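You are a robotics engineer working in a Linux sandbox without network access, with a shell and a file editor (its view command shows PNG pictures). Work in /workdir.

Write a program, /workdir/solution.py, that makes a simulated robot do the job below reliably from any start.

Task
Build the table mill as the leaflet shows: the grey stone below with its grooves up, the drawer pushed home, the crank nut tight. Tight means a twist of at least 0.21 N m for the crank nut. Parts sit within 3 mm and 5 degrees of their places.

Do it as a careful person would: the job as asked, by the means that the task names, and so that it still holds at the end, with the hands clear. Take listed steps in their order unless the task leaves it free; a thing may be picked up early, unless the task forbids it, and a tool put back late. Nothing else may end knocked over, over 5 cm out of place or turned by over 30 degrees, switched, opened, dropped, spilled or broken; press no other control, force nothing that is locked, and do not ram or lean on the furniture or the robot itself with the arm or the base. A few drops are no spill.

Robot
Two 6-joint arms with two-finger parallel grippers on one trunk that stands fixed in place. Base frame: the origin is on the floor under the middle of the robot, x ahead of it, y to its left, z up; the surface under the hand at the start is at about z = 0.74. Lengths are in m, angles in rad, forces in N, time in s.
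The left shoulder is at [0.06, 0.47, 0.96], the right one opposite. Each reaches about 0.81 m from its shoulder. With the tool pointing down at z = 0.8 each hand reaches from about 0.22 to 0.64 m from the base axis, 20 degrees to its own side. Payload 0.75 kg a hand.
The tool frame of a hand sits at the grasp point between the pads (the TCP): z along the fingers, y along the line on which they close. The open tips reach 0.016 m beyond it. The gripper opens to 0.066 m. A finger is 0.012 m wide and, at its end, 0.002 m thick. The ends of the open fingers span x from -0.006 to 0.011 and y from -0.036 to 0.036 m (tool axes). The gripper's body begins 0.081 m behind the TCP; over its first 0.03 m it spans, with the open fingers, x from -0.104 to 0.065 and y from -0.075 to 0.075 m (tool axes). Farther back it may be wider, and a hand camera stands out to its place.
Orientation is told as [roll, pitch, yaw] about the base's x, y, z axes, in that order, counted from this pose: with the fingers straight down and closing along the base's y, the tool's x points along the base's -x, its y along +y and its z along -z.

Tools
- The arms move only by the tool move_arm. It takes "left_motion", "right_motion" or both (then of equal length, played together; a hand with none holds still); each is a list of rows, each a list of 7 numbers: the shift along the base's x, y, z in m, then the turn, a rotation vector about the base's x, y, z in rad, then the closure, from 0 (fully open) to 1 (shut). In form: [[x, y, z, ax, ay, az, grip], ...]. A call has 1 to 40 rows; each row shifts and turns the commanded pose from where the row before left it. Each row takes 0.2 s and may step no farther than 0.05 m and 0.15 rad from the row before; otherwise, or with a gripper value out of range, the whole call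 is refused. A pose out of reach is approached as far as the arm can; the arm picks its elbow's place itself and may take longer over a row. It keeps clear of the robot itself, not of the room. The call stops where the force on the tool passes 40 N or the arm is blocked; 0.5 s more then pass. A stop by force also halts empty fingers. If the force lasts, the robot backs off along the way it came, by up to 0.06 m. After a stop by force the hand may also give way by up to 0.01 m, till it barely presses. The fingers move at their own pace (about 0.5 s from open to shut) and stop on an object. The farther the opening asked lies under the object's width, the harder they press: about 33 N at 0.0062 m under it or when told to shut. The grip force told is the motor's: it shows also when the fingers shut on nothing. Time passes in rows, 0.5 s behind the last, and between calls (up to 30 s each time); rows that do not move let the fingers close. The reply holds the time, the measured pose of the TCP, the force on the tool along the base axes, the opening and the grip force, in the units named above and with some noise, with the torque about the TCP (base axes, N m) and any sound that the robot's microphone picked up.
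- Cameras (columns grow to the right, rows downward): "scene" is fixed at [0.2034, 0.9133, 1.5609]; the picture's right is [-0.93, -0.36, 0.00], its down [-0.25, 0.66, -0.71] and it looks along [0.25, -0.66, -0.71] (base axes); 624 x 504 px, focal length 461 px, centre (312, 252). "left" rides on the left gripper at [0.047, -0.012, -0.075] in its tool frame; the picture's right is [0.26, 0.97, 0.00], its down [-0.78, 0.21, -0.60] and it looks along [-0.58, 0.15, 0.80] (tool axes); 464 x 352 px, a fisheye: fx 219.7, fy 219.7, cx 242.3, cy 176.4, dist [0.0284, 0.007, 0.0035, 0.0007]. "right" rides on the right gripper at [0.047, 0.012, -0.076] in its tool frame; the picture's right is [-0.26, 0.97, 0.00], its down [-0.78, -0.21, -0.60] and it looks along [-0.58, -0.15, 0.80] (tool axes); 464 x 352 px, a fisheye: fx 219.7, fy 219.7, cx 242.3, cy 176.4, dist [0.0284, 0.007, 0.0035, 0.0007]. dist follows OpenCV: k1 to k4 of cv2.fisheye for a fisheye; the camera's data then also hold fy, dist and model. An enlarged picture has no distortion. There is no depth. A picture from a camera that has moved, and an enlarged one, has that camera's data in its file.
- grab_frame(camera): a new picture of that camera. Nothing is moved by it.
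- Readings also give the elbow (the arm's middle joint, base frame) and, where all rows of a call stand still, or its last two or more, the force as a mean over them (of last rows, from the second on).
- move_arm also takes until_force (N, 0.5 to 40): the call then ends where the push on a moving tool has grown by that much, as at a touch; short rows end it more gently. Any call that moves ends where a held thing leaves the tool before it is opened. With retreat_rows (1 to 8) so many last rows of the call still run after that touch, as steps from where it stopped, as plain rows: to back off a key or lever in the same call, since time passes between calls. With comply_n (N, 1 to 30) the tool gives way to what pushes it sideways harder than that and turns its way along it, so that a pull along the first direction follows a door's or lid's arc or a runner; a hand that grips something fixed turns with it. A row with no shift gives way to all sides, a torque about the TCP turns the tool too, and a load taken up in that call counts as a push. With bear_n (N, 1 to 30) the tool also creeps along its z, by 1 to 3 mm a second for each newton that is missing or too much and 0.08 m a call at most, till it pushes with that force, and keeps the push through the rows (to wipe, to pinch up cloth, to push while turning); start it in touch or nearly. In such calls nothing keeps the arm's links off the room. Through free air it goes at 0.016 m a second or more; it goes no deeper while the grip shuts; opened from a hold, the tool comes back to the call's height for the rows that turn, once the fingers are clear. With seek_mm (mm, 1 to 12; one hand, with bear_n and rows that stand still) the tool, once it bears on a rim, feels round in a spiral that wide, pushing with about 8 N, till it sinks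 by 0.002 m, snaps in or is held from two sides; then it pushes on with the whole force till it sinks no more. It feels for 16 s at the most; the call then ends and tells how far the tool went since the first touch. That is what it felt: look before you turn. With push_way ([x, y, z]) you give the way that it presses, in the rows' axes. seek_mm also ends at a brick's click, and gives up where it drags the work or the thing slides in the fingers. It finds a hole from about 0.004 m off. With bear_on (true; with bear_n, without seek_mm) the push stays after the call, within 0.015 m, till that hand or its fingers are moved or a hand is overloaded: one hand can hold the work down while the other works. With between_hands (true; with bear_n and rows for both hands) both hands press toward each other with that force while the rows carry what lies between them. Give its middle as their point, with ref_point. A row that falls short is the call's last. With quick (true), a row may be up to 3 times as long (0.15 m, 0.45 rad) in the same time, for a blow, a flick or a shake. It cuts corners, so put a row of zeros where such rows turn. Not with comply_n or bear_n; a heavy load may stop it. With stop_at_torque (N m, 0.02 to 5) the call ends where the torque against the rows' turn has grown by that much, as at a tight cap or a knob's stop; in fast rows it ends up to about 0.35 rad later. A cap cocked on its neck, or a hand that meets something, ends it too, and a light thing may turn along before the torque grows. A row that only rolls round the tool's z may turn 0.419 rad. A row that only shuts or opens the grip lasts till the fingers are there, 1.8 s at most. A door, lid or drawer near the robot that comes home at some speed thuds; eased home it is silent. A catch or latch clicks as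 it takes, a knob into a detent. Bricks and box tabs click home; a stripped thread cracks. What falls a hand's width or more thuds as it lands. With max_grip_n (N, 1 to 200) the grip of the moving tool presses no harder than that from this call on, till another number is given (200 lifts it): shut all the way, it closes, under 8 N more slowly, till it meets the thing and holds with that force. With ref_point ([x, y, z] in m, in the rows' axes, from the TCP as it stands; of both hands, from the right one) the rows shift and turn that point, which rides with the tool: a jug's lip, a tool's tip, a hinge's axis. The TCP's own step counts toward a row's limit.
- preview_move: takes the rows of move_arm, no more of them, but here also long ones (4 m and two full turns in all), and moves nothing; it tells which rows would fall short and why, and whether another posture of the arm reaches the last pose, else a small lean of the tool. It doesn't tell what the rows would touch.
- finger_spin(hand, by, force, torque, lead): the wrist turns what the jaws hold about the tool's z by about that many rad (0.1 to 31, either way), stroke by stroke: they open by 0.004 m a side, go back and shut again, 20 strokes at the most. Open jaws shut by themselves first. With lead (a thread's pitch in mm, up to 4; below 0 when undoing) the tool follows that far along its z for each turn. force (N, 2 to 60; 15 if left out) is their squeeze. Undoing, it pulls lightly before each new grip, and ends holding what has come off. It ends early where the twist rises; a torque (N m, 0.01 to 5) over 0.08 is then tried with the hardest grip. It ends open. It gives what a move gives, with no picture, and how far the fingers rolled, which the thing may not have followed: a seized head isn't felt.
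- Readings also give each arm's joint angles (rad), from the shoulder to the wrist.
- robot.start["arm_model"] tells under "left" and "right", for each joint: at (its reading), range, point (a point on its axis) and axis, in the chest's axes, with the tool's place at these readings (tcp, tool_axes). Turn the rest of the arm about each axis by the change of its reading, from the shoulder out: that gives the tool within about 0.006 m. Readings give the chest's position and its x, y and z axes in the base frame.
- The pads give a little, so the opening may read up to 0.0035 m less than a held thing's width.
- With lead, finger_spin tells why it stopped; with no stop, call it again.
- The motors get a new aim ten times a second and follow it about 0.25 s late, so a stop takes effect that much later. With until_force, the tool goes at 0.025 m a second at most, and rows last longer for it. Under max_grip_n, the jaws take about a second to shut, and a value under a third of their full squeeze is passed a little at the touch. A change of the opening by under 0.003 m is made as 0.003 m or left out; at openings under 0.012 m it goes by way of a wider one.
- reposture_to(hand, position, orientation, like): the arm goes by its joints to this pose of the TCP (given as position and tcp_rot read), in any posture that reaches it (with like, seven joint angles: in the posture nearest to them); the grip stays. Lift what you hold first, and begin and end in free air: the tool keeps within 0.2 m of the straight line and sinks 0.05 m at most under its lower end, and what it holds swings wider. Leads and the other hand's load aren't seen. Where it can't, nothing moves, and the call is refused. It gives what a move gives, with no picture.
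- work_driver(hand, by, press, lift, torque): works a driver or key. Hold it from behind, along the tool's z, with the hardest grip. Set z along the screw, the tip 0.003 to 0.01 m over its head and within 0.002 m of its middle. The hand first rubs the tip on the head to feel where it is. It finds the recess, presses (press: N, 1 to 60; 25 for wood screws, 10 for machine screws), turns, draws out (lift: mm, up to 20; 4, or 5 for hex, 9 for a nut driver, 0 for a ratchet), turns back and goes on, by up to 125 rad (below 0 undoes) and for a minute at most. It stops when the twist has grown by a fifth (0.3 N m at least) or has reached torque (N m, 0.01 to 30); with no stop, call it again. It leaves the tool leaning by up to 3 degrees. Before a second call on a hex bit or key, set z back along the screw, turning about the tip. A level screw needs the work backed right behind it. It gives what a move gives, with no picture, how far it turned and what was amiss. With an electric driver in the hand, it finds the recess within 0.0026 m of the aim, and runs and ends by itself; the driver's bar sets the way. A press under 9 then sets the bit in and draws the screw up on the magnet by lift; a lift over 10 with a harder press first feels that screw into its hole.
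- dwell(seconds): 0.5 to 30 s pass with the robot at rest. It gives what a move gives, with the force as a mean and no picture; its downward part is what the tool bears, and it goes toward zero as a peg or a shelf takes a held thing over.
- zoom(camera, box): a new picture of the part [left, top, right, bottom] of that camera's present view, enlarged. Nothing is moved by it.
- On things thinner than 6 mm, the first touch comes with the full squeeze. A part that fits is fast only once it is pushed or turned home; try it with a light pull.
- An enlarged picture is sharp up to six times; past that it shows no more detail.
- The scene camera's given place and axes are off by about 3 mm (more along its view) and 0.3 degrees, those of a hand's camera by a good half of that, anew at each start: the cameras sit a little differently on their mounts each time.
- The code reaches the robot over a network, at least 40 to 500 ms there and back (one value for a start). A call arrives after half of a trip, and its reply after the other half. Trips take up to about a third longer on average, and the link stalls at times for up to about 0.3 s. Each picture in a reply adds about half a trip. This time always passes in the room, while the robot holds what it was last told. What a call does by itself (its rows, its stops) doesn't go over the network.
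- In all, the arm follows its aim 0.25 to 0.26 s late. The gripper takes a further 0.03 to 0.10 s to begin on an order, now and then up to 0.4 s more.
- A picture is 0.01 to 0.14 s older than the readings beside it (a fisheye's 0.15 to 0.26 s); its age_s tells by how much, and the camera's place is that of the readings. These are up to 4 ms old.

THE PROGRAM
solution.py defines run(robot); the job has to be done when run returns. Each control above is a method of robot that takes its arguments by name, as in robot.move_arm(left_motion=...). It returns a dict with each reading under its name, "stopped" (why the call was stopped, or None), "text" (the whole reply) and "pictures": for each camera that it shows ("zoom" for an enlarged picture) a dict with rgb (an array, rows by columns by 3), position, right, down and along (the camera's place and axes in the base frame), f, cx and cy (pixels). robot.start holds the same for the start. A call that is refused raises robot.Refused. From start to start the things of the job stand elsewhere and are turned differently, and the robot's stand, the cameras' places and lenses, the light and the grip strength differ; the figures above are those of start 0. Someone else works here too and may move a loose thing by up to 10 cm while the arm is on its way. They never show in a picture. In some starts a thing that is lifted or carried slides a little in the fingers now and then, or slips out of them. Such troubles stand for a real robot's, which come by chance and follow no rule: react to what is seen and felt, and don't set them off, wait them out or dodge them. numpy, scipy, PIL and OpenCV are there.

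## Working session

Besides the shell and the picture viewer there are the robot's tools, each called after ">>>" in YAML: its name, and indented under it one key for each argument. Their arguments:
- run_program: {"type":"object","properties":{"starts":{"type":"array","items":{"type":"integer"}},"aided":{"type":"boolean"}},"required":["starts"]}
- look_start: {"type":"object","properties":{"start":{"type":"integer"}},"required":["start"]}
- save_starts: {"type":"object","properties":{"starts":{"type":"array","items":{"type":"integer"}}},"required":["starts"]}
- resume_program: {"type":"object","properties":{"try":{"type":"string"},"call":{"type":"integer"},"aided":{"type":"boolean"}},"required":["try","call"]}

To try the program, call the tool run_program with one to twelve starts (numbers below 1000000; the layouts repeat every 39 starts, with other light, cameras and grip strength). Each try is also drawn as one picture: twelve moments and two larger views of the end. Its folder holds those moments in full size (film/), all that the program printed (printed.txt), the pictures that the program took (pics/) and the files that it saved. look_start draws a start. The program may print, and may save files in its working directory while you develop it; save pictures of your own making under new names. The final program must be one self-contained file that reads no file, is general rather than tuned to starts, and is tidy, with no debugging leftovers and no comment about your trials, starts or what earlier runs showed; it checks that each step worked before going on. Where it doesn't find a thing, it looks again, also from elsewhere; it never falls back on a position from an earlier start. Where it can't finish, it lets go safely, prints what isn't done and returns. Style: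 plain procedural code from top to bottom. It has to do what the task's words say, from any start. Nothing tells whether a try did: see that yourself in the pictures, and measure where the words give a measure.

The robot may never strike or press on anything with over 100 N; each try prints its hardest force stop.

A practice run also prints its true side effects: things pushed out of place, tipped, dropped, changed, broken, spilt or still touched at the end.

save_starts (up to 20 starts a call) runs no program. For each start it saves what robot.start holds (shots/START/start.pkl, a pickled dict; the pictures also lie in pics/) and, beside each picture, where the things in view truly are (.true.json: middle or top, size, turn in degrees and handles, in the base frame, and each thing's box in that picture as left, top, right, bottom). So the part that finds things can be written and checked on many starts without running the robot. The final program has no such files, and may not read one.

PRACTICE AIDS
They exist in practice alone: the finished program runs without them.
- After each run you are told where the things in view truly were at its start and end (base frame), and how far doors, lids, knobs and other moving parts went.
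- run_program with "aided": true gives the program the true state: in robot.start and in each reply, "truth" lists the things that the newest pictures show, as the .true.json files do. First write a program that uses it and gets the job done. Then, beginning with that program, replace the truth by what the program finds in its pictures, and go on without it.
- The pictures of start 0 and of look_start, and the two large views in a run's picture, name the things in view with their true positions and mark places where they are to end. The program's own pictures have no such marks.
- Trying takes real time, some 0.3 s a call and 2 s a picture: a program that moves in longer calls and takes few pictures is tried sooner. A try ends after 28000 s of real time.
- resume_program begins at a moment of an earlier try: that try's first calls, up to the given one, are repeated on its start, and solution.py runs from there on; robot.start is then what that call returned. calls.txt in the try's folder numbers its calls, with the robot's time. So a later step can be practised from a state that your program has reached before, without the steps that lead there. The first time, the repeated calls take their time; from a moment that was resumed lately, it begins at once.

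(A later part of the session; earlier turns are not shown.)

```bash
cd /workdir; cat src/75_finish.py src/80_job.py
```

```text
# ---------------------------------------------------------------- the drawer and the nut

TIGHT = 0.34        # the twist that is put on the nut, N m; the task asks for 0.21
SWEEP = 44          # of one stroke on the nut, degrees
PAST_NUT = 0.038    # the opening at which the fingers swing back round the nut
PAST_KNOB = 0.026   # the opening at which they push the drawer
CRANK_PLAY = 0.06   # how far the crank may be turned from its place, rad; the task allows 0.087


def on_base(place, yaw=0):
    return PLACE['base'] @ pose(np.array(place) * MM, rot_z(yaw * DEG))


def seat_of(name):
    return on_base(STEPS[name][0], -90 if name == 'crank' else 0)


def plan_push():
    """How a hand can push the drawer: home or, where there is little room before it, a part of the way.
    Returns the hand, the tool's pose at the first touch, the point of it that touches, and the length of the push."""
    hands, others, ahead = list(ARM), fixed_bodies('drawer'), PLACE['base'][:3, 0]
    front = apply(PLACE['drawer'], np.array([-25.2, 0, 20]) * MM)
    way = (on_base(DRAWER_HOME) - PLACE['drawer'])[:3, 3] @ ahead
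    turns = [PLACE['base'][:3, :3] @ pointing(0, tilt, roll) for tilt in range(-8, 57, 8) for roll in (0, 180)]
    corners = [max(np.array([[-1.6, 0, 16], [8.5, 0, 16]]) * MM, key=lambda p: R @ p @ ahead) for R in turns]
    tools = np.array([pose(front - R @ p, R) for R, p in zip(turns, corners)])
    for share in (1, 0.6, 0.35):
        length = share * (way + 0.006)
        stages = [shifted(tools, along * ahead + up * UP)
                  for along, up in ((-0.015, 0.025), (-0.012, 0), (min(length, way), 0))]

        def check(h, k):
            room = min(gap(hand_bodies(T[k], PAST_KNOB), others, floor=True) for T in stages)
            return tightness(room - 1 * MM), (hands[h], tools[k], corners[k], length)

        plan = cheapest(np.array([np.max([strain(hand, T) for T in stages], 0) for hand in hands]), check, 36)[1]
        if plan:
            return plan
    return None


def clear_runners():
    """Puts aside the part that lies nearest to the drawer."""
    name = min(set(loose()) - {'drawer'}, key=lambda n: gap(bodies_of([n]), bodies_of(['drawer']), 0.15))
    taking = plan_direct(name, PLACE[name], finishing(name, PLACE[name][None], 0.045))[1]
    if taking is None:
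        raise Setback('no hand can get at the drawer to push it')
    take(name, taking, 0.045)
    put_away(taking['hand'])
    confirm(name, taking['hand'], ['scene'], lying_prior(name, PLACE[name]))


def push_drawer(hand, tool, corner, length):
    """Pushes the drawer with the fingertips on either side of its knob."""
    ahead = PLACE['base'][:3, 0]

    def tool_at(along, up=0.0):
        return shifted(tool, along * ahead + up * UP)

    make_room(OTHER[hand], posed_bodies(hand, [tool_at(-0.015, 0.025), tool_at(length)], PAST_KNOB))
    ARM[hand]['grip'] = 1 - PAST_KNOB / FULL_OPENING
    travel(hand, tool_at(-0.015, 0.025))
    calibrate(snap(hand))
    settle(hand, tool_at(-0.012), 2 * MM, corner, 4)
    slide(hand, tool_at(-0.004), 0.008, point=corner)
    if length > 0.018:
        slide(hand, tool_at(length - 0.014), 0.008, 5, corner, 0.1)
    pushed = length - slide(hand, tool_at(length), 0.003, 2, corner, 0.1)
    way = (on_base(DRAWER_HOME) - PLACE['drawer'])[:3, 3] @ ahead
    PLACE['drawer'] = shifted(PLACE['drawer'], np.clip(pushed, 0, way) * ahead)
    slide(hand, tool_at(max(pushed - 0.035, -0.015), 0.018), 0.015, point=corner, askew=0.1)
    check_base()
    confirm('drawer', hand, [OTHER[hand], 'scene'], spread_of([4 * MM, 1 * MM, 0.5 * MM], 0.01))


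def crank_turn():
    return heading((inv(seat_of('crank')) @ PLACE['crank'])[:3, 0])


def crank_is_off():
    return abs(crank_turn()) > CRANK_PLAY


def turn_crank():
    """Takes the crank by its handle and swings it round the stud into its place, unless the base turns with it."""
    base, prior = PLACE['base'], spread_of(1 * MM, [0.005, 0.005, 0.04])
    bound, exactly = finishing('crank', seat_of('crank')[None], 0)
    by_handle = {hand: np.where(grasps('crank')['G'][:, 0, 3] > 0.04, bound[hand], np.inf) for hand in ARM}
    taking = plan_direct('crank', PLACE['crank'], (by_handle, exactly))[1]
    if taking is None:
        raise Setback('no hand can get at the crank to turn it')
    hand, turn = taking['hand'], crank_turn()
    tools = [T @ taking['G'] for T in (PLACE['crank'], seat_of('crank'))]
    make_room(OTHER[hand], posed_bodies(hand, tools + [shifted(T, taking['away']) for T in tools], taking['opening']))
    close_on('crank', taking, prior)
    ARM[hand]['held'] = None
    try:
        for angle in np.linspace(turn, 0, int(abs(turn) / 0.08) + 2)[1:]:
            PLACE['crank'] = seat_of('crank') @ pose(R=rot_z(angle))
            settle(hand, PLACE['crank'] @ inv(ARM[hand]['in_hand']), (2 if angle else 0.6) * MM, TIPS, 4)
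            check_base()
            if abs(difference(PLACE['base'], base)[5]) > 0.015:
                raise Setback('the crank is stuck')
    finally:
        relax(hand, np.eye(6)[0])
        back_away(hand, taking['opening'], rot_z(crank_turn() - turn) @ taking['away'])
    confirm('crank', hand, ['scene'], prior)


def plan_strokes():
    """The hand, and its grasp on the nut, that can swing clockwise round the stud through a whole stroke."""
    hands, others, steps = list(ARM), fixed_bodies('nut'), range(SWEEP // 4 + 1)
    holds = np.array([[pose(14.5 * MM * UP, pointing(-az, tilt, roll)) @ pose([-2.5 * MM, 0, -12 * MM])
                       for tilt in range(14, 39, 3) for roll in (0, 180)] for az in range(0, 360, 4)])
    tools, known = on_base(NUT_HOME) @ holds, {}

    def room(k, i):
        if (k, i) not in known:
            known[k, i] = gap(hand_bodies(tools[k, i], PAST_NUT), others)
        return known[k, i]

    def check(h, k, i):
        cost = 2 * tightness(min(room((k + step) % len(holds), i) for step in steps) - 1 * MM)
        if cost == np.inf:
            return cost, None
        more, away = way_out(hands[h], tools[k, i], PAST_NUT, (MESH['nut'], on_base(NUT_HOME)), others)
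        return cost + more, (hands[h], holds[k, i], away)

    each = np.array([hold_costs(hand, 'nut', tools, 0.008) for hand in hands])
    plan = cheapest(np.max([np.roll(each, -step, 1) for step in steps], 0), check, 2000)[1]
    if plan is None:
        raise Setback('no hand has room to turn the nut')
    return plan


def tighten():
    """Runs the nut down its thread with a light grip, stroke by stroke, then turns it tight with a firm one.
    Returns whether it did: if the crank is seen to be turned from its place, the nut is left loose instead."""
    hand, G, away = plan_strokes()
    arm, point = ARM[hand], inv(G)[:3, 3]
    leads = np.zeros((2, 6))    # by how much the motors' aim has to lead the joints at the two ends of a stroke

    def height():
        return (PLACE['nut'] - on_base(NUT_HOME))[2, 3]

    def tool_at(angle):
        return shifted(on_base(NUT_HOME, -angle), height() * UP) @ G

    def lead():
        return arm['aim'] - arm['slack'] - droop(hand, arm['q']) - arm['q']

    def shares(angle):
        return np.array([SWEEP - angle, angle]) / SWEEP

    def learn(angle):
        """Takes over a part of what the joints' friction can explain, and all the rest: a stop resets the aim."""
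        change = lead() - shares(angle) @ leads
        play = np.clip(change, -1.5 * FRICTION, 1.5 * FRICTION)
        leads[:] += change - play + 0.4 * np.outer(shares(angle), play)

    def swing(end):
        """Turns the hand round the stud. Open, it goes higher on the way, to keep off the crank's handle."""
        start, free = -rotvec((tool_pose(hand) @ inv(tool_at(0)))[:3, :3])[2] / DEG, arm['grip'] < 1
        rises = np.array([0.6, 1, 1, 1, 1, 1, 0.5, 0]) * max(7 * MM - height(), 0) * free
        if free:
            learn(start)
        with suppress(Slip):
            follow(hand, [joints_for(hand, shifted(tool_at(angle), rise * UP)) + shares(angle) @ leads - lead()
                          for angle, rise in zip(np.linspace(start, end, 9)[1:], rises)], 2)
        if free:
            learn(end)

    def twist_felt():
        return (arm['wrench'][3:] + np.cross((tool_pose(hand) - PLACE['nut'])[:3, 3], arm['wrench'][:3]))[2]

    def look():
        check_base()
        pics, stud = views('nut', hand), PLACE['crank'][:3, 3]
        turns = [twist(np.r_[0, 0, 0, angle * UP], stud) for angle in (-0.35, 0.35)]
        if not measure('nut', pics, spread_of([0.6 * MM, 0.6 * MM, 1 * MM], [0, 0, 0.25]), motions=turns):
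            raise Setback('the nut is not to be made out on its stud')
        measure('crank', pics, spread_of([0.2 * MM, 0.2 * MM, 0], [0, 0, 0.06]), stud, motions=turns)

    def run_down():
        spare = 10
        for count in range(120):
            set_opening(hand, 0, max_grip_n=6)
            swing(SWEEP)
            RIG['friction'].append(twist_felt())
            set_opening(hand, PAST_NUT)
            swing(0)
            spare -= height() < 2 * MM
            if count % 4 == 0 or spare == 0:
                look()
            if spare == 0 or crank_is_off():
                return
        raise Setback('the nut does not run down its thread')

    def wring(wanted):
        """One stroke with the hardest grip, which ends where that twist is felt. Returns whether it was."""
        set_opening(hand, 0, max_grip_n=200)
        twists = [0.0]
        for step in np.diff([joints_for(hand, tool_at(angle)) for angle in range(0, SWEEP + 1, 4)], axis=0):
            if np.mean(twists[-2:]) < wanted:
                with suppress(Slip):
                    follow(hand, [arm['q'] + step / 2, arm['q'] + step], 2)
                twists.append(twist_felt())
        set_opening(hand, PAST_NUT)
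        return np.mean(twists[-2:]) >= wanted

    def turn_tight():
        for count in range(10):
            settle(hand, tool_at(0), 2.2 * MM, point)
            tight = wring(np.percentile(RIG['friction'], 25) + max(TIGHT - 0.02 * count, 0.26))
            check_base()
            swing(0)
            look()
            if tight or crank_is_off():
                return
        raise Setback('the nut does not get tight')

    def loosen():
        for _ in range(3):
            swing(SWEEP)
            set_opening(hand, 0, max_grip_n=200)
            swing(0)
            set_opening(hand, PAST_NUT)
            look()

    PLACE['nut'] = pose(PLACE['nut'][:3, 3], rot_z(heading(PLACE['nut'][:3, 0])))
    busy = posed_bodies(hand, [tool_at(0), tool_at(SWEEP), shifted(tool_at(0), away)], PAST_NUT)
    make_room(OTHER[hand], busy)
    arm['grip'] = 1 - PAST_NUT / FULL_OPENING
    travel(hand, shifted(tool_at(0), away))
    try:
        look()
        for share in (0.9, 0.4):
            settle(hand, shifted(tool_at(0), share * away), 2.5 * MM, point, 3)
        look()
        slide(hand, tool_at(0), 0.007, point=point)
        settle(hand, tool_at(0), 1.2 * MM, point, 3)
        leads += lead()
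        for stage in (run_down, turn_tight):
            if not crank_is_off():
                stage()
        tight = not crank_is_off()
        if not tight and height() < 2 * MM:
            loosen()
        return tight
    finally:
        set_opening(hand, PAST_NUT, max_grip_n=200)
        back_away(hand, PAST_NUT, away)


# ---------------------------------------------------------------- keeping track

LOOKS = [((0.34, 0.42, 0.96), 0, 0.1, 0), ((0.46, 0.44, 0.96), 0, 0.25, -1.3), ((0.50, 0.24, 0.97), -0.45, 0.45, 0),
         ((0.40, 0.12, 0.98), -1.3, 0.35, 0), ((0.33, 0.20, 0.98), -0.7, 0.0, 1.3)]


def look_round(hand):
    """Takes the hand over its half of the mat, and learns the errors of its camera and arm. Returns the pictures."""
    side, arm, pics = 1 if hand == 'left' else -1, ARM[hand], []
    for k, (p, az, tilt, roll) in enumerate(LOOKS):
        arm['grip'] = 0.0 if k % 2 == 0 else 0.5
        R = rot_z(side * az) @ rot_y(-tilt) @ TOOL_DOWN @ rot_z(side * roll)
        travel(hand, pose(np.multiply(p, [1, side, 1]), R))
        pics.append((snap(hand), arm['width'], arm['q']))
    calibrate_mount(hand, [(pic, width) for pic, width, _ in pics])
    for pic, width, q in pics:
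        arm['width'] = width
        take_reading(hand, chain(hand, q)[0])
        pic.update(T=lens_of(hand)['T'], robot=robot_in_view(hand))
        pic['sure'] = calibrate(pic)
    go_home(hand)
    return [with_areas(pic) for pic, _, _ in pics if pic['sure']]


def review(names, pics):
    """Measures the parts anew, and forgets the places of those that the pictures don't bear out."""
    for name in names:
        near = [pic for pic in pics if shows(pic, middle(name))]
        if not measure(name, near, lying_prior(name, PLACE[name]), enough=0):
            forget(name)


def look_down(centre):
    """Pictures of that square of the table from the nearer free hand: one, or none if it can't get there."""
    hand = min(ARM, key=lambda h: norm(ARM[h]['shoulder'] - centre) + bool(ARM[h]['held']))
    T = plan_lookout(hand, grid(centre, 0.7 * TILE, 0.03), arm_bodies(OTHER[hand]), np.zeros(3), 0.9)
    vias = None if T is None or ARM[hand]['held'] else plan_way(hand, joints_for(hand, T))
    if vias is None:
        return []
    ARM[hand]['grip'] = 0.0
    pass_through(hand, vias)
    pic = snap(hand)
    calibrate(pic)
    return [with_areas(pic)]


def search(pics):
    """Looks for the missing parts in the pictures, then square by square, also from nearby and for fallen ones."""
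    doubtful = find_in(pics)
    last_seen = [RIG['lost'].get(name, PLACE['base'])[:3, 3] for name in missing()]
    for centre in sorted(tile_centres(), key=lambda c: min((norm(c - p) for p in last_seen), default=0)):
        if missing():
            pics = pics + look_down(centre)
            here = [dict(pic, areas=[area for area in pic['areas'] if norm(area[0] - centre) < TILE]) for pic in pics]
            here = [pic for pic in here if pic['areas']]
            doubtful += find_in(here, fallen=True)
    accept(doubtful, 0.28)


def survey():
    """Finds the base and all parts, and gets to know the cameras and arms."""
    for hand, arm in ARM.items():
        choose_home(hand)
        follow(hand, np.linspace(arm['q'], joints_for(hand, arm['home']), 24)[1:])
    PLACE.clear()
    find_kit()
    tiles = scene_tiles()
    calibrate_scene(tiles)
    PLACE.update({f'leg{k + 1}': T for k, T in enumerate(leg_stands()[:4])}, spindle=PLACE['block'])
    found = find_in(tiles)
    pics = tiles + look_round('left') + look_round('right')
    found = [judged(name, T, pics) for merit, T, name in found if merit > 0.15]
    for _, _, name in found:
        PLACE.pop(name, None)
    accept(found)
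    review(loose(), pics)
    search(pics)


def astray():
    """The mounted parts that the scene camera ought to see in their places, and doesn't. The crank can only turn."""
    pic = snap('scene', apply(PLACE['base'], [-0.02, -0.03, 0.1]), 0.19)
    fits = {name: align([pic], bodies_of([name]), all_but(name), middle(name), spread_of(1 * MM, 0.01), 0)
            for name in RIG['mounted'] if name != 'crank'}
    return [name for name, fit in fits.items()
            if fit['count'] >= 60 and fit['score'] < 0.25 and share_seen('scene', name) > 0.2]


def inspect():
    """Strikes off the mounted parts that are not to be seen in their places even with both arms out of the way."""
    if astray():
        for hand in ARM:
            go_home(hand)
        find_base()
        for name in astray():
            RIG['mounted'].remove(name)
            forget(name)


def take_stock():
    """Gets the hands clear, and finds out anew what they hold and where everything is."""
    for hand, arm in ARM.items():
        if arm['held'] and arm['width'] < SHUT:
            forget(arm['held'])
            arm['held'] = None
        for _ in range(4):
            if gap(load_bodies(hand, arm['q']), fixed_bodies(arm['held']), 0.02, True) < 0.015:
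                lift(hand, 0.025)
        if not arm['held']:
            go_home(hand)
    find_base()
    inspect()
    for hand, arm in ARM.items():
        if arm['held']:
            try:
                check_hold(hand, ['scene'])
            except Setback:
                put_away(hand)
                go_home(hand)
    tiles = scene_tiles()
    review([name for name in loose() if share_seen('scene', name) > 0.5], tiles)
    search(tiles)


def all_in_place():
    """Whether the loose parts that the scene camera sees still lie where they did."""
    pics = [snap('scene', apply(PLACE['mat'], [-0.05, y, 0]), 0.27) for y in (-0.27, 0.27)]
    for name in loose():
        near = [pic for pic in pics if pic and shows(pic, middle(name))]
        if near and share_seen('scene', name) > 0.7:
            prior = lying_prior(name, PLACE[name])
            if (fitted(name, PLACE[name], near, prior, middle(name), 0)[0] < 0.45
                    and not measure(name, views(name, None, ['scene']), prior)):
                return False
    return True


# ---------------------------------------------------------------- the job

def sits(name, seat, share=0.75):
    """Whether the part is at that seat, to this share of the 3 mm and 5 degrees that the task allows."""
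    centre = MESH[kind(name)]['centre']
    off = difference(PLACE[name] @ pose(centre), seat @ pose(centre))
    fold = FOLD[kind(name)]
    yaw = 0 if fold == ROUND else wrap(heading((inv(seat) @ PLACE[name])[:3, 0]), 2 * np.pi / fold)
    yaw *= 1.4 if name == 'crank' else 1    # some play is kept for the work on the nut
    return norm(off[:3] * [1, 1, 0.7]) < share * 3 * MM and np.hypot(yaw, lean(PLACE[name])) < share * 5 * DEG


def is_set(name, share=0.75):
    """Whether the part has been set in its place: the drawer anywhere on its runners, the nut on its stud."""
    if name not in PLACE or holder(name):
        return False
    off = (inv(seat_of(name)) @ PLACE[name])[:3, 3]
    if name == 'nut':
        return norm(off[:2]) < 2.5 * MM and off[2] < 3.5 * MM and lean(PLACE['nut']) < 0.1
    if name == 'drawer':
        return -0.01 < off[0] < 0.08 and sits(name, seat_of(name) @ pose([off[0], 0, 0]), 1.2)
    return sits(name, seat_of(name), share)


def bearer_offset(name, seat):
    """How far aside of the seat the tips stand over which the part has to go."""
    if name not in BEARERS:
        return 0
    things, height = BEARERS[name]
    return (np.mean([apply(PLACE[thing], height * MM * UP) for thing in things], 0) - seat[:3, 3]) * [1, 1, 0]


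def mount(name):
    """Gets the part onto its seat, by way of the other hand or of a stop on the mat if need be."""
    clear, entry = np.array(STEPS[name][1:]) * MM
    if not all_in_place():
        take_stock()
    tries = 0
    for move in range(12):
        if name not in PLACE:
            raise Setback(f'the {kind(name)} is not to be found')
        seat, hand = seat_of(name), holder(name)
        seats, rise = seat @ twins(name), clear + 0.02
        if hand is None:
            if is_set(name, 0.7 + 0.1 * tries + 0.1 * RIG['whim']):
                return
            taking = plan_fetching(name, seats, rise)[1]
            if taking is None:
                forget(name)
                raise Setback(f'no hand can get at the {kind(name)}')
            take(name, taking, max(0.045, rise * (norm((PLACE[name] - seat)[:2, 3]) < 0.02)))
            continue
        cost, plan = plan_setting(hand, name, seats, rise)
        other, passing = plan_passing(hand, name, finishing(name, seats, rise)) if cost > 12 else (np.inf, None)
        other += 1 + move
        if other < cost and 'taking' in passing:
            hand_over(hand, passing)
        elif other < cost:
            set_down(hand, passing, *[dict(leg=15, spindle=25).get(kind(name), 5) * MM] * 2)
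        elif plan:
            set_down(hand, plan, clear, entry, bearer_offset(name, seat))
            tries += not holder(name)
            check_base()
        else:
            put_away(hand)
            raise Setback(f'the {kind(name)} had to be laid down again')
    raise Setback(f'the {kind(name)} does not come to sit right')


def fit_drawer():
    if not is_set('drawer'):
        mount('drawer')
    for tries in range(6):
        plan = plan_push()
        push_drawer(*plan) if plan else clear_runners()
        if sits('drawer', on_base(DRAWER_HOME), 0.7 + 0.04 * tries):
            return
    raise Setback('the drawer does not go home')


def undone():
    return [name for name in STEPS if name not in RIG['mounted']] + ([] if RIG['tight'] else ['tightening'])


def next_step():
    """Does the first of the leaflet's steps that is still to be done, and looks the mill over."""
    name = undone()[0]
    for hand, arm in ARM.items():
        if arm['held'] not in (None, name):
            put_away(hand)
    if name == 'tightening':
        RIG['tight'] = tighten()
        if not RIG['tight']:
            turn_crank()
        for hand in ARM:
            go_home(hand)
    else:
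        fit_drawer() if name == 'drawer' else mount(name)
        RIG['mounted'].append(name)
    inspect()


def persist(step):
    """Tries a step until it works, taking stock after each setback. Returns whether it did."""
    for attempt in range(9):
        RIG['whim'] = 0.5 * attempt
        try:
            if attempt and step is not survey:
                take_stock()
            if undone():
                step()
            return True
        except (Setback, RIG['robot'].Refused) as setback:
            print(f'Trying anew: {setback}.')
    return False


def run(robot):
    connect(robot)
    for step in [survey] + [next_step] * (len(STEPS) + 8):
        if not undone() or not persist(step):
            break
    for hand, arm in ARM.items():
        with suppress(Setback, robot.Refused):
            if arm['held']:
                put_away(hand)
            go_home(hand)
    print('Not done: ' + ', '.join(undone()) + '.' if undone() else 'The mill is built and its nut is tight.')
```

```bash
cd /workdir; cat src/60_plan.py
```

```text
# ---------------------------------------------------------------- room and reach

LEAST = np.array([-2.2, -1.2, 0.50, -2.6, 0.15, -2.95])
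MOST = np.array([2.2, 1.19, 2.85, 2.6, 2.12, 2.95])
EASE = np.array([0.2, 0.1, 0.15, 0.3, 0.12, 0.15])      # how far from its limits a joint is at ease
BACK_OFF = 0.045


def tree(m):
    if 'tree' not in m:
        m['tree'] = cKDTree(dots(m, 0.375 * m['grain']))
    return m['tree']


def off_platform(points):
    """How far the points are from the robot's own platform, less the margin that the arms keep from it."""
    out = points[..., [0, 2]] - [0.18, 0.83]
    return norm(np.maximum(out, 0)) - 0.014


def gap(moving, fixed, most=0.012, floor=False):
    """The least distance, up to most, between two lists of bodies; with floor, also to table, mat and platform."""
    points = [apply(T, dots(m, m['grain'])) for m, T in moving]
    sizes = [np.full(len(p), 0.4 * m['grain'] - 0.5 * MM) for p, (m, _) in zip(points, moving)]
    centres = np.array([apply(T, m['centre']) for m, T in moving])
    radii = np.array([m['radius'] for m, _ in moving])
    if floor:
        for p, size in zip(points, sizes):
            if p[:, 2].min() < MAT_TOP + most + size[0]:
                under = np.hypot(p[:, 2] - MAT_TOP, norm(beyond_mat(p)))
                most = min(most, np.minimum(under, p[:, 2] - TABLE_TOP).min() - size[0])
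            most = min(most, off_platform(p).min())
    for m, T in fixed:
        near = np.nonzero(norm(centres - apply(T, m['centre'])) < radii + m['radius'] + most)[0]
        if len(near) and most > 0:
            p = (np.concatenate([points[i] for i in near]) - T[:3, 3]) @ T[:3, :3]
            size = np.concatenate([sizes[i] for i in near])
            close = (np.abs(p - m['centre']) - m['half']).max(1) < most + size
            if close.any():
                distance = tree(m).query(p[close], distance_upper_bound=most + size[close].max())[0]
                most = min(most, (distance - size[close]).min())
    return most


def fixed_bodies(*but):
    return all_but('mat', *but) + [(PEDESTAL, pose(arm['shoulder'])) for arm in ARM.values()]


def strain(hand, T):
    """How awkward it is for the arm to hold each pose; infinite where it can't."""
    q = joints_for(hand, T)
    room = np.minimum(q - LEAST, MOST - q)
    cost = 5 * np.exp(-np.abs(room) / EASE).sum(-1) + 0.1 * q[..., 3] ** 2 + 0.02 * q[..., 5] ** 2
    return np.where((room > 0).all(-1), cost, np.inf)


def cheapest(costs, check, tries):
    """The option with the least sum of its cost and of what check(index) adds, which is dear to ask.
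    check returns a cost and a result; so does this. After setbacks the choice is varied by RIG['whim']."""
    ranks = costs + RIG['whim'] * np.random.default_rng(round(10 * RIG['whim'])).random(costs.shape)
    least, best = np.inf, (np.inf, None)
    for i in np.argsort(ranks, axis=None)[:tries]:
        if ranks.flat[i] >= least - 0.15:
            break
        more, result = check(*np.unravel_index(i, costs.shape))
        if ranks.flat[i] + more < least:
            least, best = ranks.flat[i] + more, (costs.flat[i] + more, result)
    return best


def tightness(distance):
    return 6 * np.exp(-distance / (2.5 * MM)) if distance > 1.2 * MM else np.inf


# ---------------------------------------------------------------- grasps

def twins(name):
    """The turns that leave a part looking the same."""
    fold = FOLD[kind(name)]
    return np.array([pose(R=rot_z(2 * np.pi * k / fold)) for k in range(fold)])


def jaw_range(points, side, half):
    """How far in and out one finger can go from this half opening, and how far up it it first touches."""
    x, y, up = points[:, 0] / MM, side * points[:, 1] / MM, 16 - points[:, 2] / MM
    on = (up > 0) & (up < 97) & (x > np.maximum(-1.6 - 0.365 * up, -28)) & (x < np.minimum(8.5 + 0.22 * up, 29))
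    inner, outer = y[on] - np.minimum(0.1 * up[on], 6), y[on] - np.minimum(1 + 0.47 * up[on], 27)
    within = outer < half
    if not within.any():
        return np.inf, 0, 0
    first = np.where(within, inner, -np.inf).argmax()
    return inner[first], outer[~within].min(initial=33), up[on][first]


def grasps(name):
    """The ways to hold a part: the tool's pose in the part's frame, the width, the opening, and a cost."""
    m = MESH[kind(name)]
    if 'grasps' in m:
        return m['grasps']
    found = []
    for centre, heading_, width, depth, cost in PINCHES[kind(name)]:
        centre = np.array(centre) * MM
        points = tree(m).data[norm(tree(m).data - centre) < 0.105]
        y = rot_z(heading_ * DEG)[:, 0]
        for angle in np.arange(-180, 180, 7.5) * DEG:
            for closing in (y, -y):
                z = rot(y * angle) @ -UP
                G = pose(centre, np.c_[np.cross(closing, z), closing, z]) @ pose([-2.5 * MM, 0, (depth - 16) * MM])
                local = apply(inv(G), points)
                (a, a_out, a_up), (b, b_out, b_up) = [jaw_range(local, side, width / 2 + 3) for side in (1, -1)]
                spare = min(a_out - a, b_out - b)
                if abs(a + b - width) > 3.5 or max(a_up, b_up) > 26 or spare < 3.5:
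                    continue
                G = G @ pose([0, (a - b) / 2 * MM, 0])
                opening = (a + b + 2 * min(0.55 * spare if spare < 12 else spare, 7)) * MM
                if gap(hand_bodies(G, opening)[4:], [(m, np.eye(4))]) > 4 * MM:
                    found.append((G, (a + b) * MM, opening, cost + 4 * np.exp(-spare / 3)))
    m['grasps'] = dict(zip(('G', 'width', 'opening', 'cost'), map(np.array, zip(*found))))
    return m['grasps']


def alike(name, i):
    """Which grasps are much the same as grasp i."""
    G = grasps(name)['G']
    off = G - twins(name)[:, None] @ G[i]
    return ((norm(off[..., :3, 3]) < 0.014) & (norm(off[..., :3, 2]) < 0.3) & (norm(off[..., :3, 0]) < 1)).any(0)


def tilt_cost(name, T):
    return (6.0 if name in HEAVY else 1.0) * np.arccos(np.clip(-T[..., 2, 2], -1, 1)) ** 2


def over_floor(T):
    """Whether the hand, roughly, stays off the table and the platform at each pose."""
    corners = np.array([(x, side * y, z) for x, y, z in ((3, 2, 16), (65, 24, -70), (-105, 23, -81), (0, 76, -81))
                        for side in (-1, 1)]) * MM
    points = np.swapaxes(T[..., :3, :3] @ corners.T + T[..., :3, 3:], -1, -2)
    return np.minimum(points[..., 2] - TABLE_TOP, off_platform(points)).min(-1) > 1 * MM


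def hold_costs(hand, name, T, rise):
    """The cost of holding the part with the tool at each pose, and that much higher."""
    cost = np.maximum(strain(hand, T), strain(hand, shifted(T, rise * UP))) + tilt_cost(name, T)
    return np.where(over_floor(T), cost, np.inf)


def way_out(hand, T, opening, part, others):
    """The best way for the open hand to leave T or come to it: a cost for its narrowness, and the shift."""
    fore = link_bodies(hand, joints_for(hand, T))[1:]
    here = gap(hand_bodies(T, opening) + fore, others, floor=True)
    best = np.inf, None
    for length, extra in ((BACK_OFF, 0), (1.7 * BACK_OFF, 4)):
        for away in length * np.array([unit(UP - T[:3, 2]), UP, -T[:3, 2]]):
            start = extra + 0.3 * strain(hand, shifted(T, away))
            cost, least, near = start + tightness(here), here, 2.5 * MM
            if cost < best[0] - 0.2 and gap(hand_bodies(shifted(T, away), opening), [part]) > 5 * MM:
                for share in (0.15, 0.4, 0.7, 1):
                    if cost < best[0] - 0.2:
                        bodies = hand_bodies(shifted(T, share * away), opening)
                        least, near = gap(bodies, others, least, True), gap(bodies, [part], near)
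                        cost = start + tightness(least) + min(tightness(near + 1 * MM) - tightness(3.5 * MM), 10)
                if cost < best[0] - 0.2:
                    best = cost, away
    return best


def hold_of(hand):
    return ARM[hand]['in_hand'], ARM[hand]['width']


def plan_setting(hand, name, seats, rise, hold=None):
    """How the hand can lower the part from that high onto one of the seats, and leave.
    hold: the part's pose in the hand and its width there, if not the present ones."""
    in_hand, width = hold or hold_of(hand)
    T = seats @ inv(in_hand)
    others = fixed_bodies(name)

    def check(k):
        part = MESH[kind(name)], seats[k]
        for spare in (0.011, 0.007, 0.004):
            opening = np.clip(width + spare, 0.0125, FULL_OPENING)
            if gap(hand_bodies(T[k], opening)[:4], others, 3 * MM) == 3 * MM:
                break
        cost, away = way_out(hand, T[k], opening, part, others)
        if cost < np.inf:
            cost += tightness(min(gap(hand_bodies(shifted(T[k], share * rise * UP), width), others)
                                  for share in (0.3, 0.65, 1))) / 2
        return cost, dict(seat=seats[k], opening=opening, away=away)

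    return cheapest(hold_costs(hand, name, T, rise), check, 8)


def finishing(name, seats, rise):
    """For each hand and grasp, the cost of setting the part on a seat: a lower bound, and a way to ask exactly."""
    g = grasps(name)
    bound = {hand: hold_costs(hand, name, seats[:, None] @ g['G'], rise).min(0) + g['cost'] for hand in ARM}
    known = {}

    def exactly(hand, i):
        if (hand, i) not in known:
            known[hand, i] = plan_setting(hand, name, seats, rise, (inv(g['G'][i]), g['width'][i]))[0] + g['cost'][i]
        return known[hand, i]

    return bound, exactly


def plan_taking(hand, name, i, at, others):
    """How the hand can take the part, which lies at that pose, with grasp i."""
    g = grasps(name)
    T = at @ twins(name) @ g['G'][i]

    def check(k):
        cost, away = way_out(hand, T[k], g['opening'][i], (MESH[kind(name)], at), others)
        return cost, dict(hand=hand, G=inv(at) @ T[k], width=g['width'][i], opening=g['opening'][i], away=away)

    return cheapest(hold_costs(hand, name, T, 0.04), check, 10)


def taking_bounds(hand, name, at):
    """Lower bounds of plan_taking's cost for poses of the part (first axes) and grasps (last axis)."""
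    T = at[..., None, None, :, :] @ (twins(name)[:, None] @ grasps(name)['G'])
    return hold_costs(hand, name, T, 0.04).min(-2)


def plan_direct(name, at, finish, tries=60):
    """The best way to take the part so that the same hand can set it in its place."""
    bound, exactly = finish
    hands, others = list(ARM), fixed_bodies(name)
    costs = np.array([taking_bounds(hand, name, at) + bound[hand] for hand in hands])

    def check(h, i):
        cost, taking = plan_taking(hands[h], name, i, at, others)
        return cost + (exactly(hands[h], i) if taking else 0) - costs[h, i], taking

    return cheapest(costs, check, tries)


def plan_handover(giver, name, finish, hold):
    """Where in the air the other hand can take the part over so that it can then set it in its place."""
    (bound, exactly), (in_hand, width) = finish, hold
    taker, g, m = OTHER[giver], grasps(name), MESH[kind(name)]
    useful = [i for i in np.argsort(bound[taker])[:70] if bound[taker][i] < bound[taker].min() + 3]
    if not useful:
        return np.inf, None
    side, opening = 1 if giver == 'left' else -1, min(width + 0.012, FULL_OPENING)
    tools = np.array([pose([x, side * y, z], pointing(side * az, tilt, roll))
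                      for x, y, z in ((0.30, 0.04, 1.0), (0.36, 0.06, 1.04)) for az in (-110, -85, -60, -35)
                      for tilt in (15, 40, 65) for roll in range(0, 360, 45)])
    giving = strain(giver, tools) + 0.5 * np.array([lean(T @ in_hand) for T in tools]) ** 2
    holds = (twins(name)[::2 if FOLD[kind(name)] == ROUND else 1, None] @ g['G'][useful]).reshape(-1, 4, 4)
    which = np.tile(useful, len(holds) // len(useful))
    own = hand_bodies(inv(in_hand), opening)
    backs = np.array([[0, 0, -20], [0, 0, -95], [-75, 0, -100], [0, 60, -95], [0, -60, -95]]) * MM
    apart = norm((holds[:, None, :3, :3] @ backs[..., None])[..., None, :, 0] + holds[:, None, None, :3, 3]
                 - apply(inv(in_hand), backs)).min((1, 2))
    crowding = np.where(apart > 0.04, 8 * np.exp(-apart / 0.04), np.inf)
    costs = giving[:, None] + strain(taker, (tools @ in_hand)[:, None] @ holds) + bound[taker][which] + crowding
    others, between = fixed_bodies(name), {}

    def check(t, k):
        i, at = which[k], tools[t] @ in_hand
        if k not in between:
            between[k] = min(gap(hand_bodies(holds[k] @ pose([0, 0, -back]), g['opening'][i]), own, 0.04)
                             for back in (0, 0.02))
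        if between[k] < 0.012 or exactly(taker, i) == np.inf:
            return np.inf, None
        T = at @ holds[k]
        first = hand_bodies(tools[t], opening) + link_bodies(giver, joints_for(giver, tools[t]))[1:]
        second = hand_bodies(T, g['opening'][i]) + link_bodies(taker, joints_for(taker, T))[1:]
        if gap(first + second + [(m, at)], others, 0.04, True) < 0.035:
            return np.inf, None
        coming, away = way_out(taker, T, g['opening'][i], (m, at), first)
        leaving, back = way_out(giver, tools[t], opening, (m, at), second)
        cost = coming + leaving + exactly(taker, i) - bound[taker][i] + 8 * np.exp(-between[k] / 0.012)
        return cost, dict(tool=tools[t], opening=opening, away=back,
                          taking=dict(hand=taker, G=holds[k], width=g['width'][i], opening=g['opening'][i], away=away))

    costs[costs > np.partition(costs, 2, axis=0)[2]] = np.inf
    return cheapest(costs, check, 300)


def leg_stands():
    """The holes in which a leg can stand: those of the rack, then those of the base."""
    return np.array([PLACE['rack'] @ pose([0, 0.075 - 0.05 * k, 0]) for k in range(4)]
                    + [PLACE['base'] @ pose(np.array([x, y, 45]) * MM) for x, y in LEG_HOLES])


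def free_spots(name, reach):
    """Spots on the mat with that much room round them, and a cost for the want of more."""
    spots = grid(apply(PLACE['mat'], [-0.07, -0.1, 0]), 0.42, 0.03)
    rim = np.array([R[:, 0] for R in QUARTERS]) * reach * 0.8
    spots = spots[norm(beyond_mat(spots[:, None] + rim)).max(1) == 0]
    taken = cKDTree(np.concatenate([apply(T, dots(body, 8 * MM)) for body, T in fixed_bodies(name)])[:, :2])
    room = taken.query(spots[:, :2])[0] - reach
    return spots[room > 0.005], 3 * np.exp(-room[room > 0.005] / 0.015)


def free_places(name):
    """Where the part can be put down upright (turns, places), and a cost for the want of room there."""
    m = MESH[kind(name)]
    if kind(name) in ('leg', 'spindle'):
        filled = [T[:3, 3] for body, T in all_but(name) if body is m]
        holes = leg_stands() if kind(name) == 'leg' else [PLACE['block']]
        holes = [T for T in holes if all(norm(T[:3, 3] - p) > 0.01 for p in filled)]
        return np.array(holes).reshape(-1, 4, 4) @ twins(name)[:, None], 3
    spots, crowding = free_spots(name, norm(m['V'][:, :2] - m['mass_centre'][:2]).max())
    return np.array([laid(m, rot_z(yaw * DEG), spots) for yaw in range(0, 360, 30)]), crowding


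def plan_staging(hand, name, finish, hold):
    """Where the hand can put the part down so that it can be taken anew and set in its place."""
    (seats, crowding), in_hand = free_places(name), hold[0]
    if not seats.size:
        return np.inf, None
    setting = hold_costs(hand, name, seats @ inv(in_hand), 0.04) + crowding
    best = np.argsort(setting, axis=0)[:2]
    seats = np.take_along_axis(seats, best[..., None, None], 0).reshape(-1, 4, 4)
    setting = np.take_along_axis(setting, best, 0).ravel()
    bounds = np.array([min((taking_bounds(h, name, seat) + finish[0][h]).min() for h in ARM) if cost < 8 else np.inf
                       for seat, cost in zip(seats, setting)])

    def check(k):
        cost, plan = plan_setting(hand, name, seats[k:k + 1], 0.04, hold)
        if plan:
            cost += plan_direct(name, seats[k], finish, 20)[0] - bounds[k]
        return cost - hold_costs(hand, name, seats[k] @ inv(in_hand), 0.04), plan

    return cheapest(setting + bounds, check, 6)


def plan_passing(hand, name, finish, hold=None):
    """The better of handing the part over and of putting it down for a new grasp."""
    hold = hold or hold_of(hand)
    cost, plan = plan_handover(hand, name, finish, hold)
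    if cost > 8:
        staged, staging = plan_staging(hand, name, finish, hold)
        if staged < cost:
            return staged, staging
    return cost, plan


def plan_laying(hand, name, hold):
    """Where on the mat the hand can lay the part down, as upright and as near to the other hand as may be."""
    m = MESH[kind(name)]
    spots, crowding = free_spots(name, m['radius'] + 0.01)
    lies = rests(name) + [PLACE[name][:3, :3]]
    seats = np.array([laid(m, rot_z(yaw * DEG) @ lie, spots) for lie in lies for yaw in range(0, 360, 30)])
    costs = (hold_costs(hand, name, seats @ inv(hold[0]), 0.05) + crowding + 4 * (1 - seats[..., 2, 2])
             + 12 * np.maximum(norm(spots - ARM[OTHER[hand]]['shoulder']) - 0.6, 0))

    def check(i, k):
        cost, plan = plan_setting(hand, name, seats[i, k:k + 1], 0.05, hold)
        return cost - hold_costs(hand, name, seats[i, k] @ inv(hold[0]), 0.05), plan

    return cheapest(costs, check, 60)


def plan_fetching(name, seats, rise):
    """How to take the part from where it lies: for one hand's work if that is easy enough, else to pass it on, and
    failing that to lay it down another way."""
    finish = finishing(name, seats, rise)
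    best = plan_direct(name, PLACE[name], finish)
    if best[0] < 9:
        return best
    hands, others, g = list(ARM), fixed_bodies(name), grasps(name)
    costs = np.array([taking_bounds(hand, name, PLACE[name]) + g['cost'] for hand in hands])
    costs += 0.8 * np.random.default_rng(0).random(costs.shape)
    asked, useless = 0, np.zeros(costs.shape, bool)
    for h, i in zip(*np.unravel_index(np.argsort(costs, axis=None)[:400], costs.shape)):
        if costs[h, i] + 4 > best[0] or asked >= (5 if best[0] < 30 else 14):
            break
        cost, taking = (np.inf, None) if useless[h, i] else plan_taking(hands[h], name, i, PLACE[name], others)
        if cost + 4 < best[0]:
            hold = inv(taking['G']), taking['width']
            onward = plan_passing(hands[h], name, finish, hold)[0]
            if min(onward, best[0]) > 30:
                onward = 30 + plan_laying(hands[h], name, hold)[0]
            cost += g['cost'][i] + onward + 1
            asked += 1
            useless[h] |= alike(name, i) & (cost > 16)
            if cost < best[0]:
                best = cost, taking
    return best


# ---------------------------------------------------------------- ways through the air

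def load_bodies(hand, q):
    """What of the arm can run into things, with the part that it holds."""
    arm = ARM[hand]
    T = tool_pose(hand, q)
    held = [(MESH[kind(arm['held'])], T @ arm['in_hand'])] if arm['held'] else []
    return hand_bodies(T, arm['width']) + link_bodies(hand, q)[1:] + held


def plan_way(hand, goal):
    """Postures through which the arm gets to the goal clear of everything; None if none are found.
    Routes are grown from both ends, first upward and toward the shoulder, then at random, until two can be joined."""
    start = ARM[hand]['q']
    others = fixed_bodies(ARM[hand]['held']) + arm_bodies(OTHER[hand])
    ends = [(q, gap(load_bodies(hand, q), others, 0.03, True)) for q in (start, goal)]
    rng = np.random.default_rng(round(10 * RIG['whim']))

    def clear(a, b, margin):
        for share in rng.permutation(np.linspace(0, 1, int(stretch(hand, a, b) / 0.015) + 2)[1:]):
            q = a + share * (b - a)
            need = min(margin, *[0.8 * room - 1 * MM + 0.25 * stretch(hand, q, end) for end, room in ends])
            if need > 0 and gap(load_bodies(hand, q), others, need, True) < need:
                return False
        return True

    def drawn_back(q, up, back, scatter):
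        T = shifted(chain(hand, q)[0], scatter * rng.normal(size=3) * [0.05, 0.05, 0])
        for pull in np.arange(back, back + 0.2, 0.02):
            drawn = solve(hand, T[:3, 3] + up * UP - pull * rot_z(q[0])[:, 0], T[:3, :3])
            if drawn[2] > min(q[2], 0.7):
                break
        drawn[3:] += scatter * rng.normal(size=3) * [0.1, 0.1, 0.2]
        return np.clip(drawn, np.minimum(LEAST, q), np.maximum(MOST, q))

    def length(route):
        return sum(stretch(hand, a, b) for a, b in zip(route, route[1:]))

    if clear(start, goal, 0.028):
        return [goal]
    shifts = [(up, back) for up in (0.01, 0.03, 0.07, 0.12, 0.18, 0.25) for back in (0, 0.06, 0.14)]
    outward, inward, tried = [[start]], [[goal]], set()
    for attempt, margin in enumerate((0.028, 0.028, 0.024, 0.02, 0.016, 0.016, 0.012, 0.012)):
        for routes in (outward, inward):
            stems = [routes[rng.integers(len(routes)) * (rng.random() < 0.5)] for _ in shifts]
            grown = [stem + [drawn_back(stem[-1], *shift, attempt > 0)] for stem, shift in zip(stems, shifts)]
            routes += [route for route in grown if clear(*route[-2:], margin)]
        ways = {(i, k): a + b[::-1] for i, a in enumerate(outward) for k, b in enumerate(inward) if (i, k) not in tried}
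        for i, k in sorted(ways, key=lambda pair: length(ways[pair]))[:350]:
            tried.add((i, k))
            if clear(outward[i][-1], inward[k][-1], margin):
                return ways[i, k][1:]
    return None


def posed_bodies(hand, poses, width):
    """The bodies of the hand and forearm at each of the poses."""
    return [body for T in poses for body in hand_bodies(T, width) + link_bodies(hand, joints_for(hand, T))]


def plan_lookout(hand, points, busy, sight, steep=0.45):
    """A pose, well clear of the busy bodies, from which the hand's camera sees the points from across that sight,
    looking down about so steeply (the sine)."""
    target, arm = points.mean(0), ARM[hand]
    turns = np.array([pointing(az, tilt, roll) for az in range(-150, 151, 15) for tilt in (0, 15, 30, 50)
                      for roll in (0, 90, 180, 270)])
    looks = turns @ [-0.68, 0, 0.73]
    distances = np.array([0.22, 0.28, 0.35, 0.45])[:, None]
    T = np.tile(np.eye(4), (len(distances), len(turns), 1, 1))
    T[..., :3, :3] = turns
    T[..., :3, 3] = target - distances[..., None] * looks - turns @ arm['mount'][:3, 3]
    costs = (strain(hand, T) + 5 * distances + 2 * (looks @ sight) ** 2 + 4 * (looks[:, 2] + steep) ** 2
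             + 0.3 * norm(joints_for(hand, T) - arm['q']))
    costs[T[..., 2, 3] < MAT_TOP + (0.16 if missing() else 0.09)] = np.inf
    others = fixed_bodies() + busy

    def check(d, k):
        bodies = posed_bodies(hand, [T[d, k]], FULL_OPENING)
        if gap(bodies[:6] + bodies[7:], others, 0.05, True) < 0.05:
            return np.inf, None
        unseen = hidden(apply(T[d, k], arm['mount'][:3, 3]), points, others).mean()
        return 4 * unseen + hidden(RIG['scene']['T'][:3, 3], points, bodies).mean(), T[d, k]

    return cheapest(costs, check, 150)[1]
```

```bash
cd /workdir; cat dev/hooks.py; cat dev/r1.py; grep -n -i -E "put_away|force|stop" runs/051_start71/log.txt | head -40
```

```text
# ---- development hooks
import os, sys, time, pickle, copy, traceback
os.makedirs('dbg', exist_ok=True)
np.set_printoptions(precision=1, suppress=True, linewidth=200)
cv2.setNumThreads(1)
DEV = dict(n=0, t=0.0, log=open('log.txt', 'w'), depth=0, k=0, cpu=time.process_time())
def fmt(x): return '[' + ' '.join(f'{v:.1f}'.replace('-0.0', '0').replace('.0', '') for v in x) + ']' if isinstance(x, np.ndarray) and x.ndim == 1 else str(x)
def log(*a):
    DEV['log'].write(f"[{DEV['n']} {DEV['t']:.0f} {time.process_time() - DEV['cpu']:.0f}]" + ' ' * DEV['depth'] + ' ' + ' '.join(' '.join(map(fmt, a)).split()) + '\n'); DEV['log'].flush()
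class Proxy:
    def __init__(s, r): s.r = r; s.start = r.start; s.Refused = r.Refused
    def __getattr__(s, name):
        f = getattr(s.r, name)
        def call(**k):
            r = f(**k); DEV['n'] += 1; DEV['t'] = r.get('t', DEV['t'])
            if name not in ('grab_frame', 'zoom'):
                DEV['g'] = max(r['left_gripper_force'], r['right_gripper_force'])
                extra = [l for l in r['text'].split('\n') if l and not l.startswith(('t:', 'left_', 'right_', 'chest')) and 'joints allow' not in l and 'stops so far' not in l]
                if extra or r['stopped']: log('REPLY', r['stopped'], extra)
            if DEV.get('until', 1e9) < DEV['t']: raise RuntimeError('time')
            return r
        return call
def traced(name, show=None, state=False):
    f = globals()[name]
    def g(*a, **k):
        if state: save_state(name)
        log('>', name, *[x for x in a if isinstance(x, (str, float, int))]); DEV['depth'] += 1
        try: r = f(*a, **k)
        except Setback as e: log('! Setback', e); raise
        finally: DEV['depth'] -= 1
        if show: log('<', name, show(r, *a, **k))
        return r
    globals()[name] = g
def flat(t): return [y for x in t for y in flat(x)] if isinstance(t, tuple) else [t]
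def quiet(name, show):
    f = globals()[name]
    def g(*a, **k):
        n = DEV['n']; r = f(*a, **k); log(name, f"({DEV['n'] - n})", *flat(show(r, *a, **k))); return r
    globals()[name] = g
def save_state(tag):
    rig = {k: v for k, v in RIG.items() if k not in ('robot', 'scene')}
    slim = lambda p: {k: v for k, v in p.items() if k in ('T', 'f', 'dist', 'c', 'valid', 'robot') and k != 'robot'}
    pickle.dump(dict(ARM={h: dict(a, lens=slim(a['lens'])) for h, a in ARM.items()}, PLACE=PLACE, RIG=dict(rig, scene=slim(RIG['scene']))), open(f"dbg/state_{DEV['n']}.pkl", 'wb'))
def overlay(pic, bodies, others, tag, crop=None):
    im = np.clip(255 * (pic['rgb'] / 255) ** 0.8, 0, 255).astype(np.uint8)
    im = cv2.resize(im, None, fx=2, fy=2, interpolation=cv2.INTER_CUBIC)
    for B, O, col in ((others, bodies, (0, 200, 255)), (bodies, others, (0, 255, 0))):
        if B:
            u = ((project(pic, outline(pic, B, O, gap=2, most=1500)[0]) + .5) * 2).astype(int)
            ok = (u[:, 0] >= 0) & (u[:, 1] >= 0) & (u[:, 0] < im.shape[1]) & (u[:, 1] < im.shape[0]); im[u[ok, 1], u[ok, 0]] = col
    if pic.get('camera') != 'scene': im = im[::-1, ::-1]
    cv2.imwrite(f"dbg/{DEV['n']:04d}_{tag}_{pic.get('camera')}.jpg", im[..., ::-1], [1, 85])
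_picture = picture
def picture(d): return dict(_picture(d), rgb=d['rgb'])
_align = align
def align(*a, **k):
    DEV['fit'] = _align(*a, **k); return DEV['fit']
_measure = measure
def measure(name, pics, prior, *a, **k):
    T0 = PLACE[name]; c = MESH[kind(name)]['centre']; r = _measure(name, pics, prior, *a, **k); T = PLACE[name]
    each = [refine([p], [(MESH[kind(name)], T)], all_but(name), apply(T0, c), prior * 1e-3, np.zeros(prior.shape[1]), (1,), 300) for p in pics]
    score = sum(e['support'] for e in each) / max(1, sum(e['count'] for e in each))
    log('measure', name, r, f"score {score:.2f}", ' '.join(f"{p['camera'][0]}:{e['score']:.2f}/{e['count']}" for p, e in list(zip(pics, each))[:4]), 'moved', difference(T @ pose(c), T0 @ pose(c)) * 1e3)
    if DRAW or not r or score < 0.52:
        for p in pics[:3]: overlay(p, [(MESH[kind(name)], T)], all_but(name), name)
    if name in STEPS and norm((T - seat_of(name))[:2, 3]) < 0.01: log('  OFF', name, difference(T, seat_of(name))[:5] * 1e3, 'yaw', round(np.degrees(wrap(heading((inv(seat_of(name)) @ T)[:3, 0]), 2 * np.pi / FOLD[kind(name)])), 1), holder(name) or 'free')
    return r
_calibrate = calibrate
def calibrate(pic, *a):
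    h = pic['camera']; T0 = tool_pose(h); r = _calibrate(pic, *a); f = DEV['fit']
    log('calibrate', h, r, f"score {f['score']:.2f}/{f['count']}", difference(tool_pose(h), T0) * 1e3, 'r', ARM[h]['error'][12:] * 1e3)
    if not r: overlay(pic, all_but(), [], 'cal')
    return r
_send = send
def send(hand, aims, rest=0, **o):
    r = _send(hand, aims, rest, **o); a = ARM[hand]
    print(hand, a['held'], *np.r_[a['q'], a['aim'], a['slack'], a['wrench'], a['width']].round(4), file=DEV.setdefault('j', open('joints.txt', 'a')), flush=True)
    return r
def tilt_of(T): return round(np.degrees(np.arccos(-T[2, 2])))
DRAW = False
quiet('settle', lambda r, h, T, within=0, point=(0, 0, 0), *a, **k: (h, miss(h, T, point) * 1e3))
quiet('slide', lambda r, h, T, stride=0, push=0, point=(0, 0, 0), *a, **k: (h, f'left {r * 1e3:.1f}', miss(h, T, point) * 1e3, ARM[h]['wrench'][:3]))
quiet('travel', lambda r, h, T: (h, miss(h, T, (0, 0, 0)) * 1e3))
quiet('relax', lambda r, h, *a: (h, ARM[h]['wrench'][:3]))
quiet('set_opening', lambda r, h, w, **k: (h, f"{w * 1e3:.1f} -> {ARM[h]['width'] * 1e3:.1f}"))
quiet('calibrate_mount', lambda r, h, s: (h, difference(ARM[h]['mount'], ARM[h]['told_mount']) * 1e3, DEV['fit']['score']))
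quiet('plan_fetching', lambda r, name, *a: (name, round(r[0], 1), r[1] and (r[1]['hand'], 'tilt', tilt_of(PLACE[name] @ r[1]['G']), 'camz', round((PLACE[name] @ r[1]['G'])[2, 0], 2), 'w', round(r[1]['width'] * 1e3, 1), 'at', r[1]['G'][:3, 3] * 1e3)))
_check_base = check_base
def check_base():
    T = PLACE['base']; r = _check_base(); log('check_base', f"{DEV['fit']['score']:.2f}/{DEV['fit']['count']}", difference(PLACE['base'], T)[[0, 1, 5]] * 1e3); return r
_accept = accept
def accept(found, least=0.4):
    _accept(found, least)
    for name in sorted({f[2] for f in found}):
        if name not in PLACE or max(f[0] for f in found if f[2] == name) < 0.5: log('finds', name, name in PLACE, *[f"{s:.2f}@{(apply(T, MESH[kind(name)]['centre'])[:2] * 1e3).round()}" for s, T, n in sorted(found, key=lambda f: -f[0]) if n == name][:5])
for _n in ('survey', 'take', 'hand_over', 'set_down', 'push_drawer', 'tighten', 'turn_crank', 'clear_runners', 'take_stock', 'put_away'): traced(_n, state=_n != 'survey')
quiet('all_in_place', lambda r: r)
quiet('plan_strokes', lambda r: (r[0], 'tilt', tilt_of(r[1]), 'az', round(np.degrees(heading(r[1][:3, 2]))), 'camz', round(r[1][2, 0], 2)))
_follow = follow
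def follow(hand, path, rest=0, **o):
    _follow(hand, path, rest, **o); a = ARM[hand]
    if rest == 2: log('swing', len(path), 'az', round(np.degrees(heading(tool_pose(hand)[:3, 2]))), 'TZ', round((a['wrench'][3:] + np.cross((tool_pose(hand) - PLACE['nut'])[:3, 3], a['wrench'][:3]))[2], 2), 'w', round(a['width'] * 1e3, 1), 'g', DEV.get('g'), (tool_pose(hand) - PLACE['nut'])[:3, 3] * 1e3, a['wrench'][:3])
traced('mount', state=True)
_print = print
def print(*a, **k):
    if 'file' not in k: log('PRINT', *a)
    _print(*a, **k)
QUIET = True
_run = run
def run(robot):
    try: (main if 'main' in globals() else _run)(Proxy(robot))
    except Exception: log(traceback.format_exc()); _print(traceback.format_exc()[-300:])
    import resource; save_state('end'); log('END', 'MB', resource.getrusage(0).ru_maxrss // 1024)
def restore(robot, path):
    s = pickle.load(open(path, 'rb')); ARM.update(s['ARM']); PLACE.update(s['PLACE']); RIG.update(mounted=[], lost={}, whim=0.0, friction=[0.14]); RIG.update(s['RIG'], robot=robot); DEV['n'] = int(path.split('_')[-1][:-4])

_plan_push = plan_push
def plan_push():
    DEV['k'] += 1
    return None if DEV['k'] == 1 else _plan_push()
def main(robot):
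    connect(robot); persist(survey); persist(next_step); print(undone())
    for h in ARM: go_home(h)
111:[101 175 48]  > put_away left
113:[116 201 49]   REPLY stopped in row 3 (left hand): the force on the tool passed its limit at 40 N (the readings are from after the stop); the commanded pose is now the measured one ['stopped in row 3 (left hand): the force on the tool passed its limit at 40 N (the readings are from after the stop); the commanded pose is now the measured one']
114:[116 201 49]   ! Setback the left arm stopped in row 3 (left hand): the force on the tool passed its limit at 40 N (the readings are from after the stop)
115:[116 201 49]  ! Setback the left arm stopped in row 3 (left hand): the force on the tool passed its limit at 40 N (the readings are from after the stop)
116:[116 201 49] PRINT Trying anew: the left arm stopped in row 3 (left hand): the force on the tool passed its limit at 40 N (the readings are from after the stop).
133:[135 212 52] > put_away left
```

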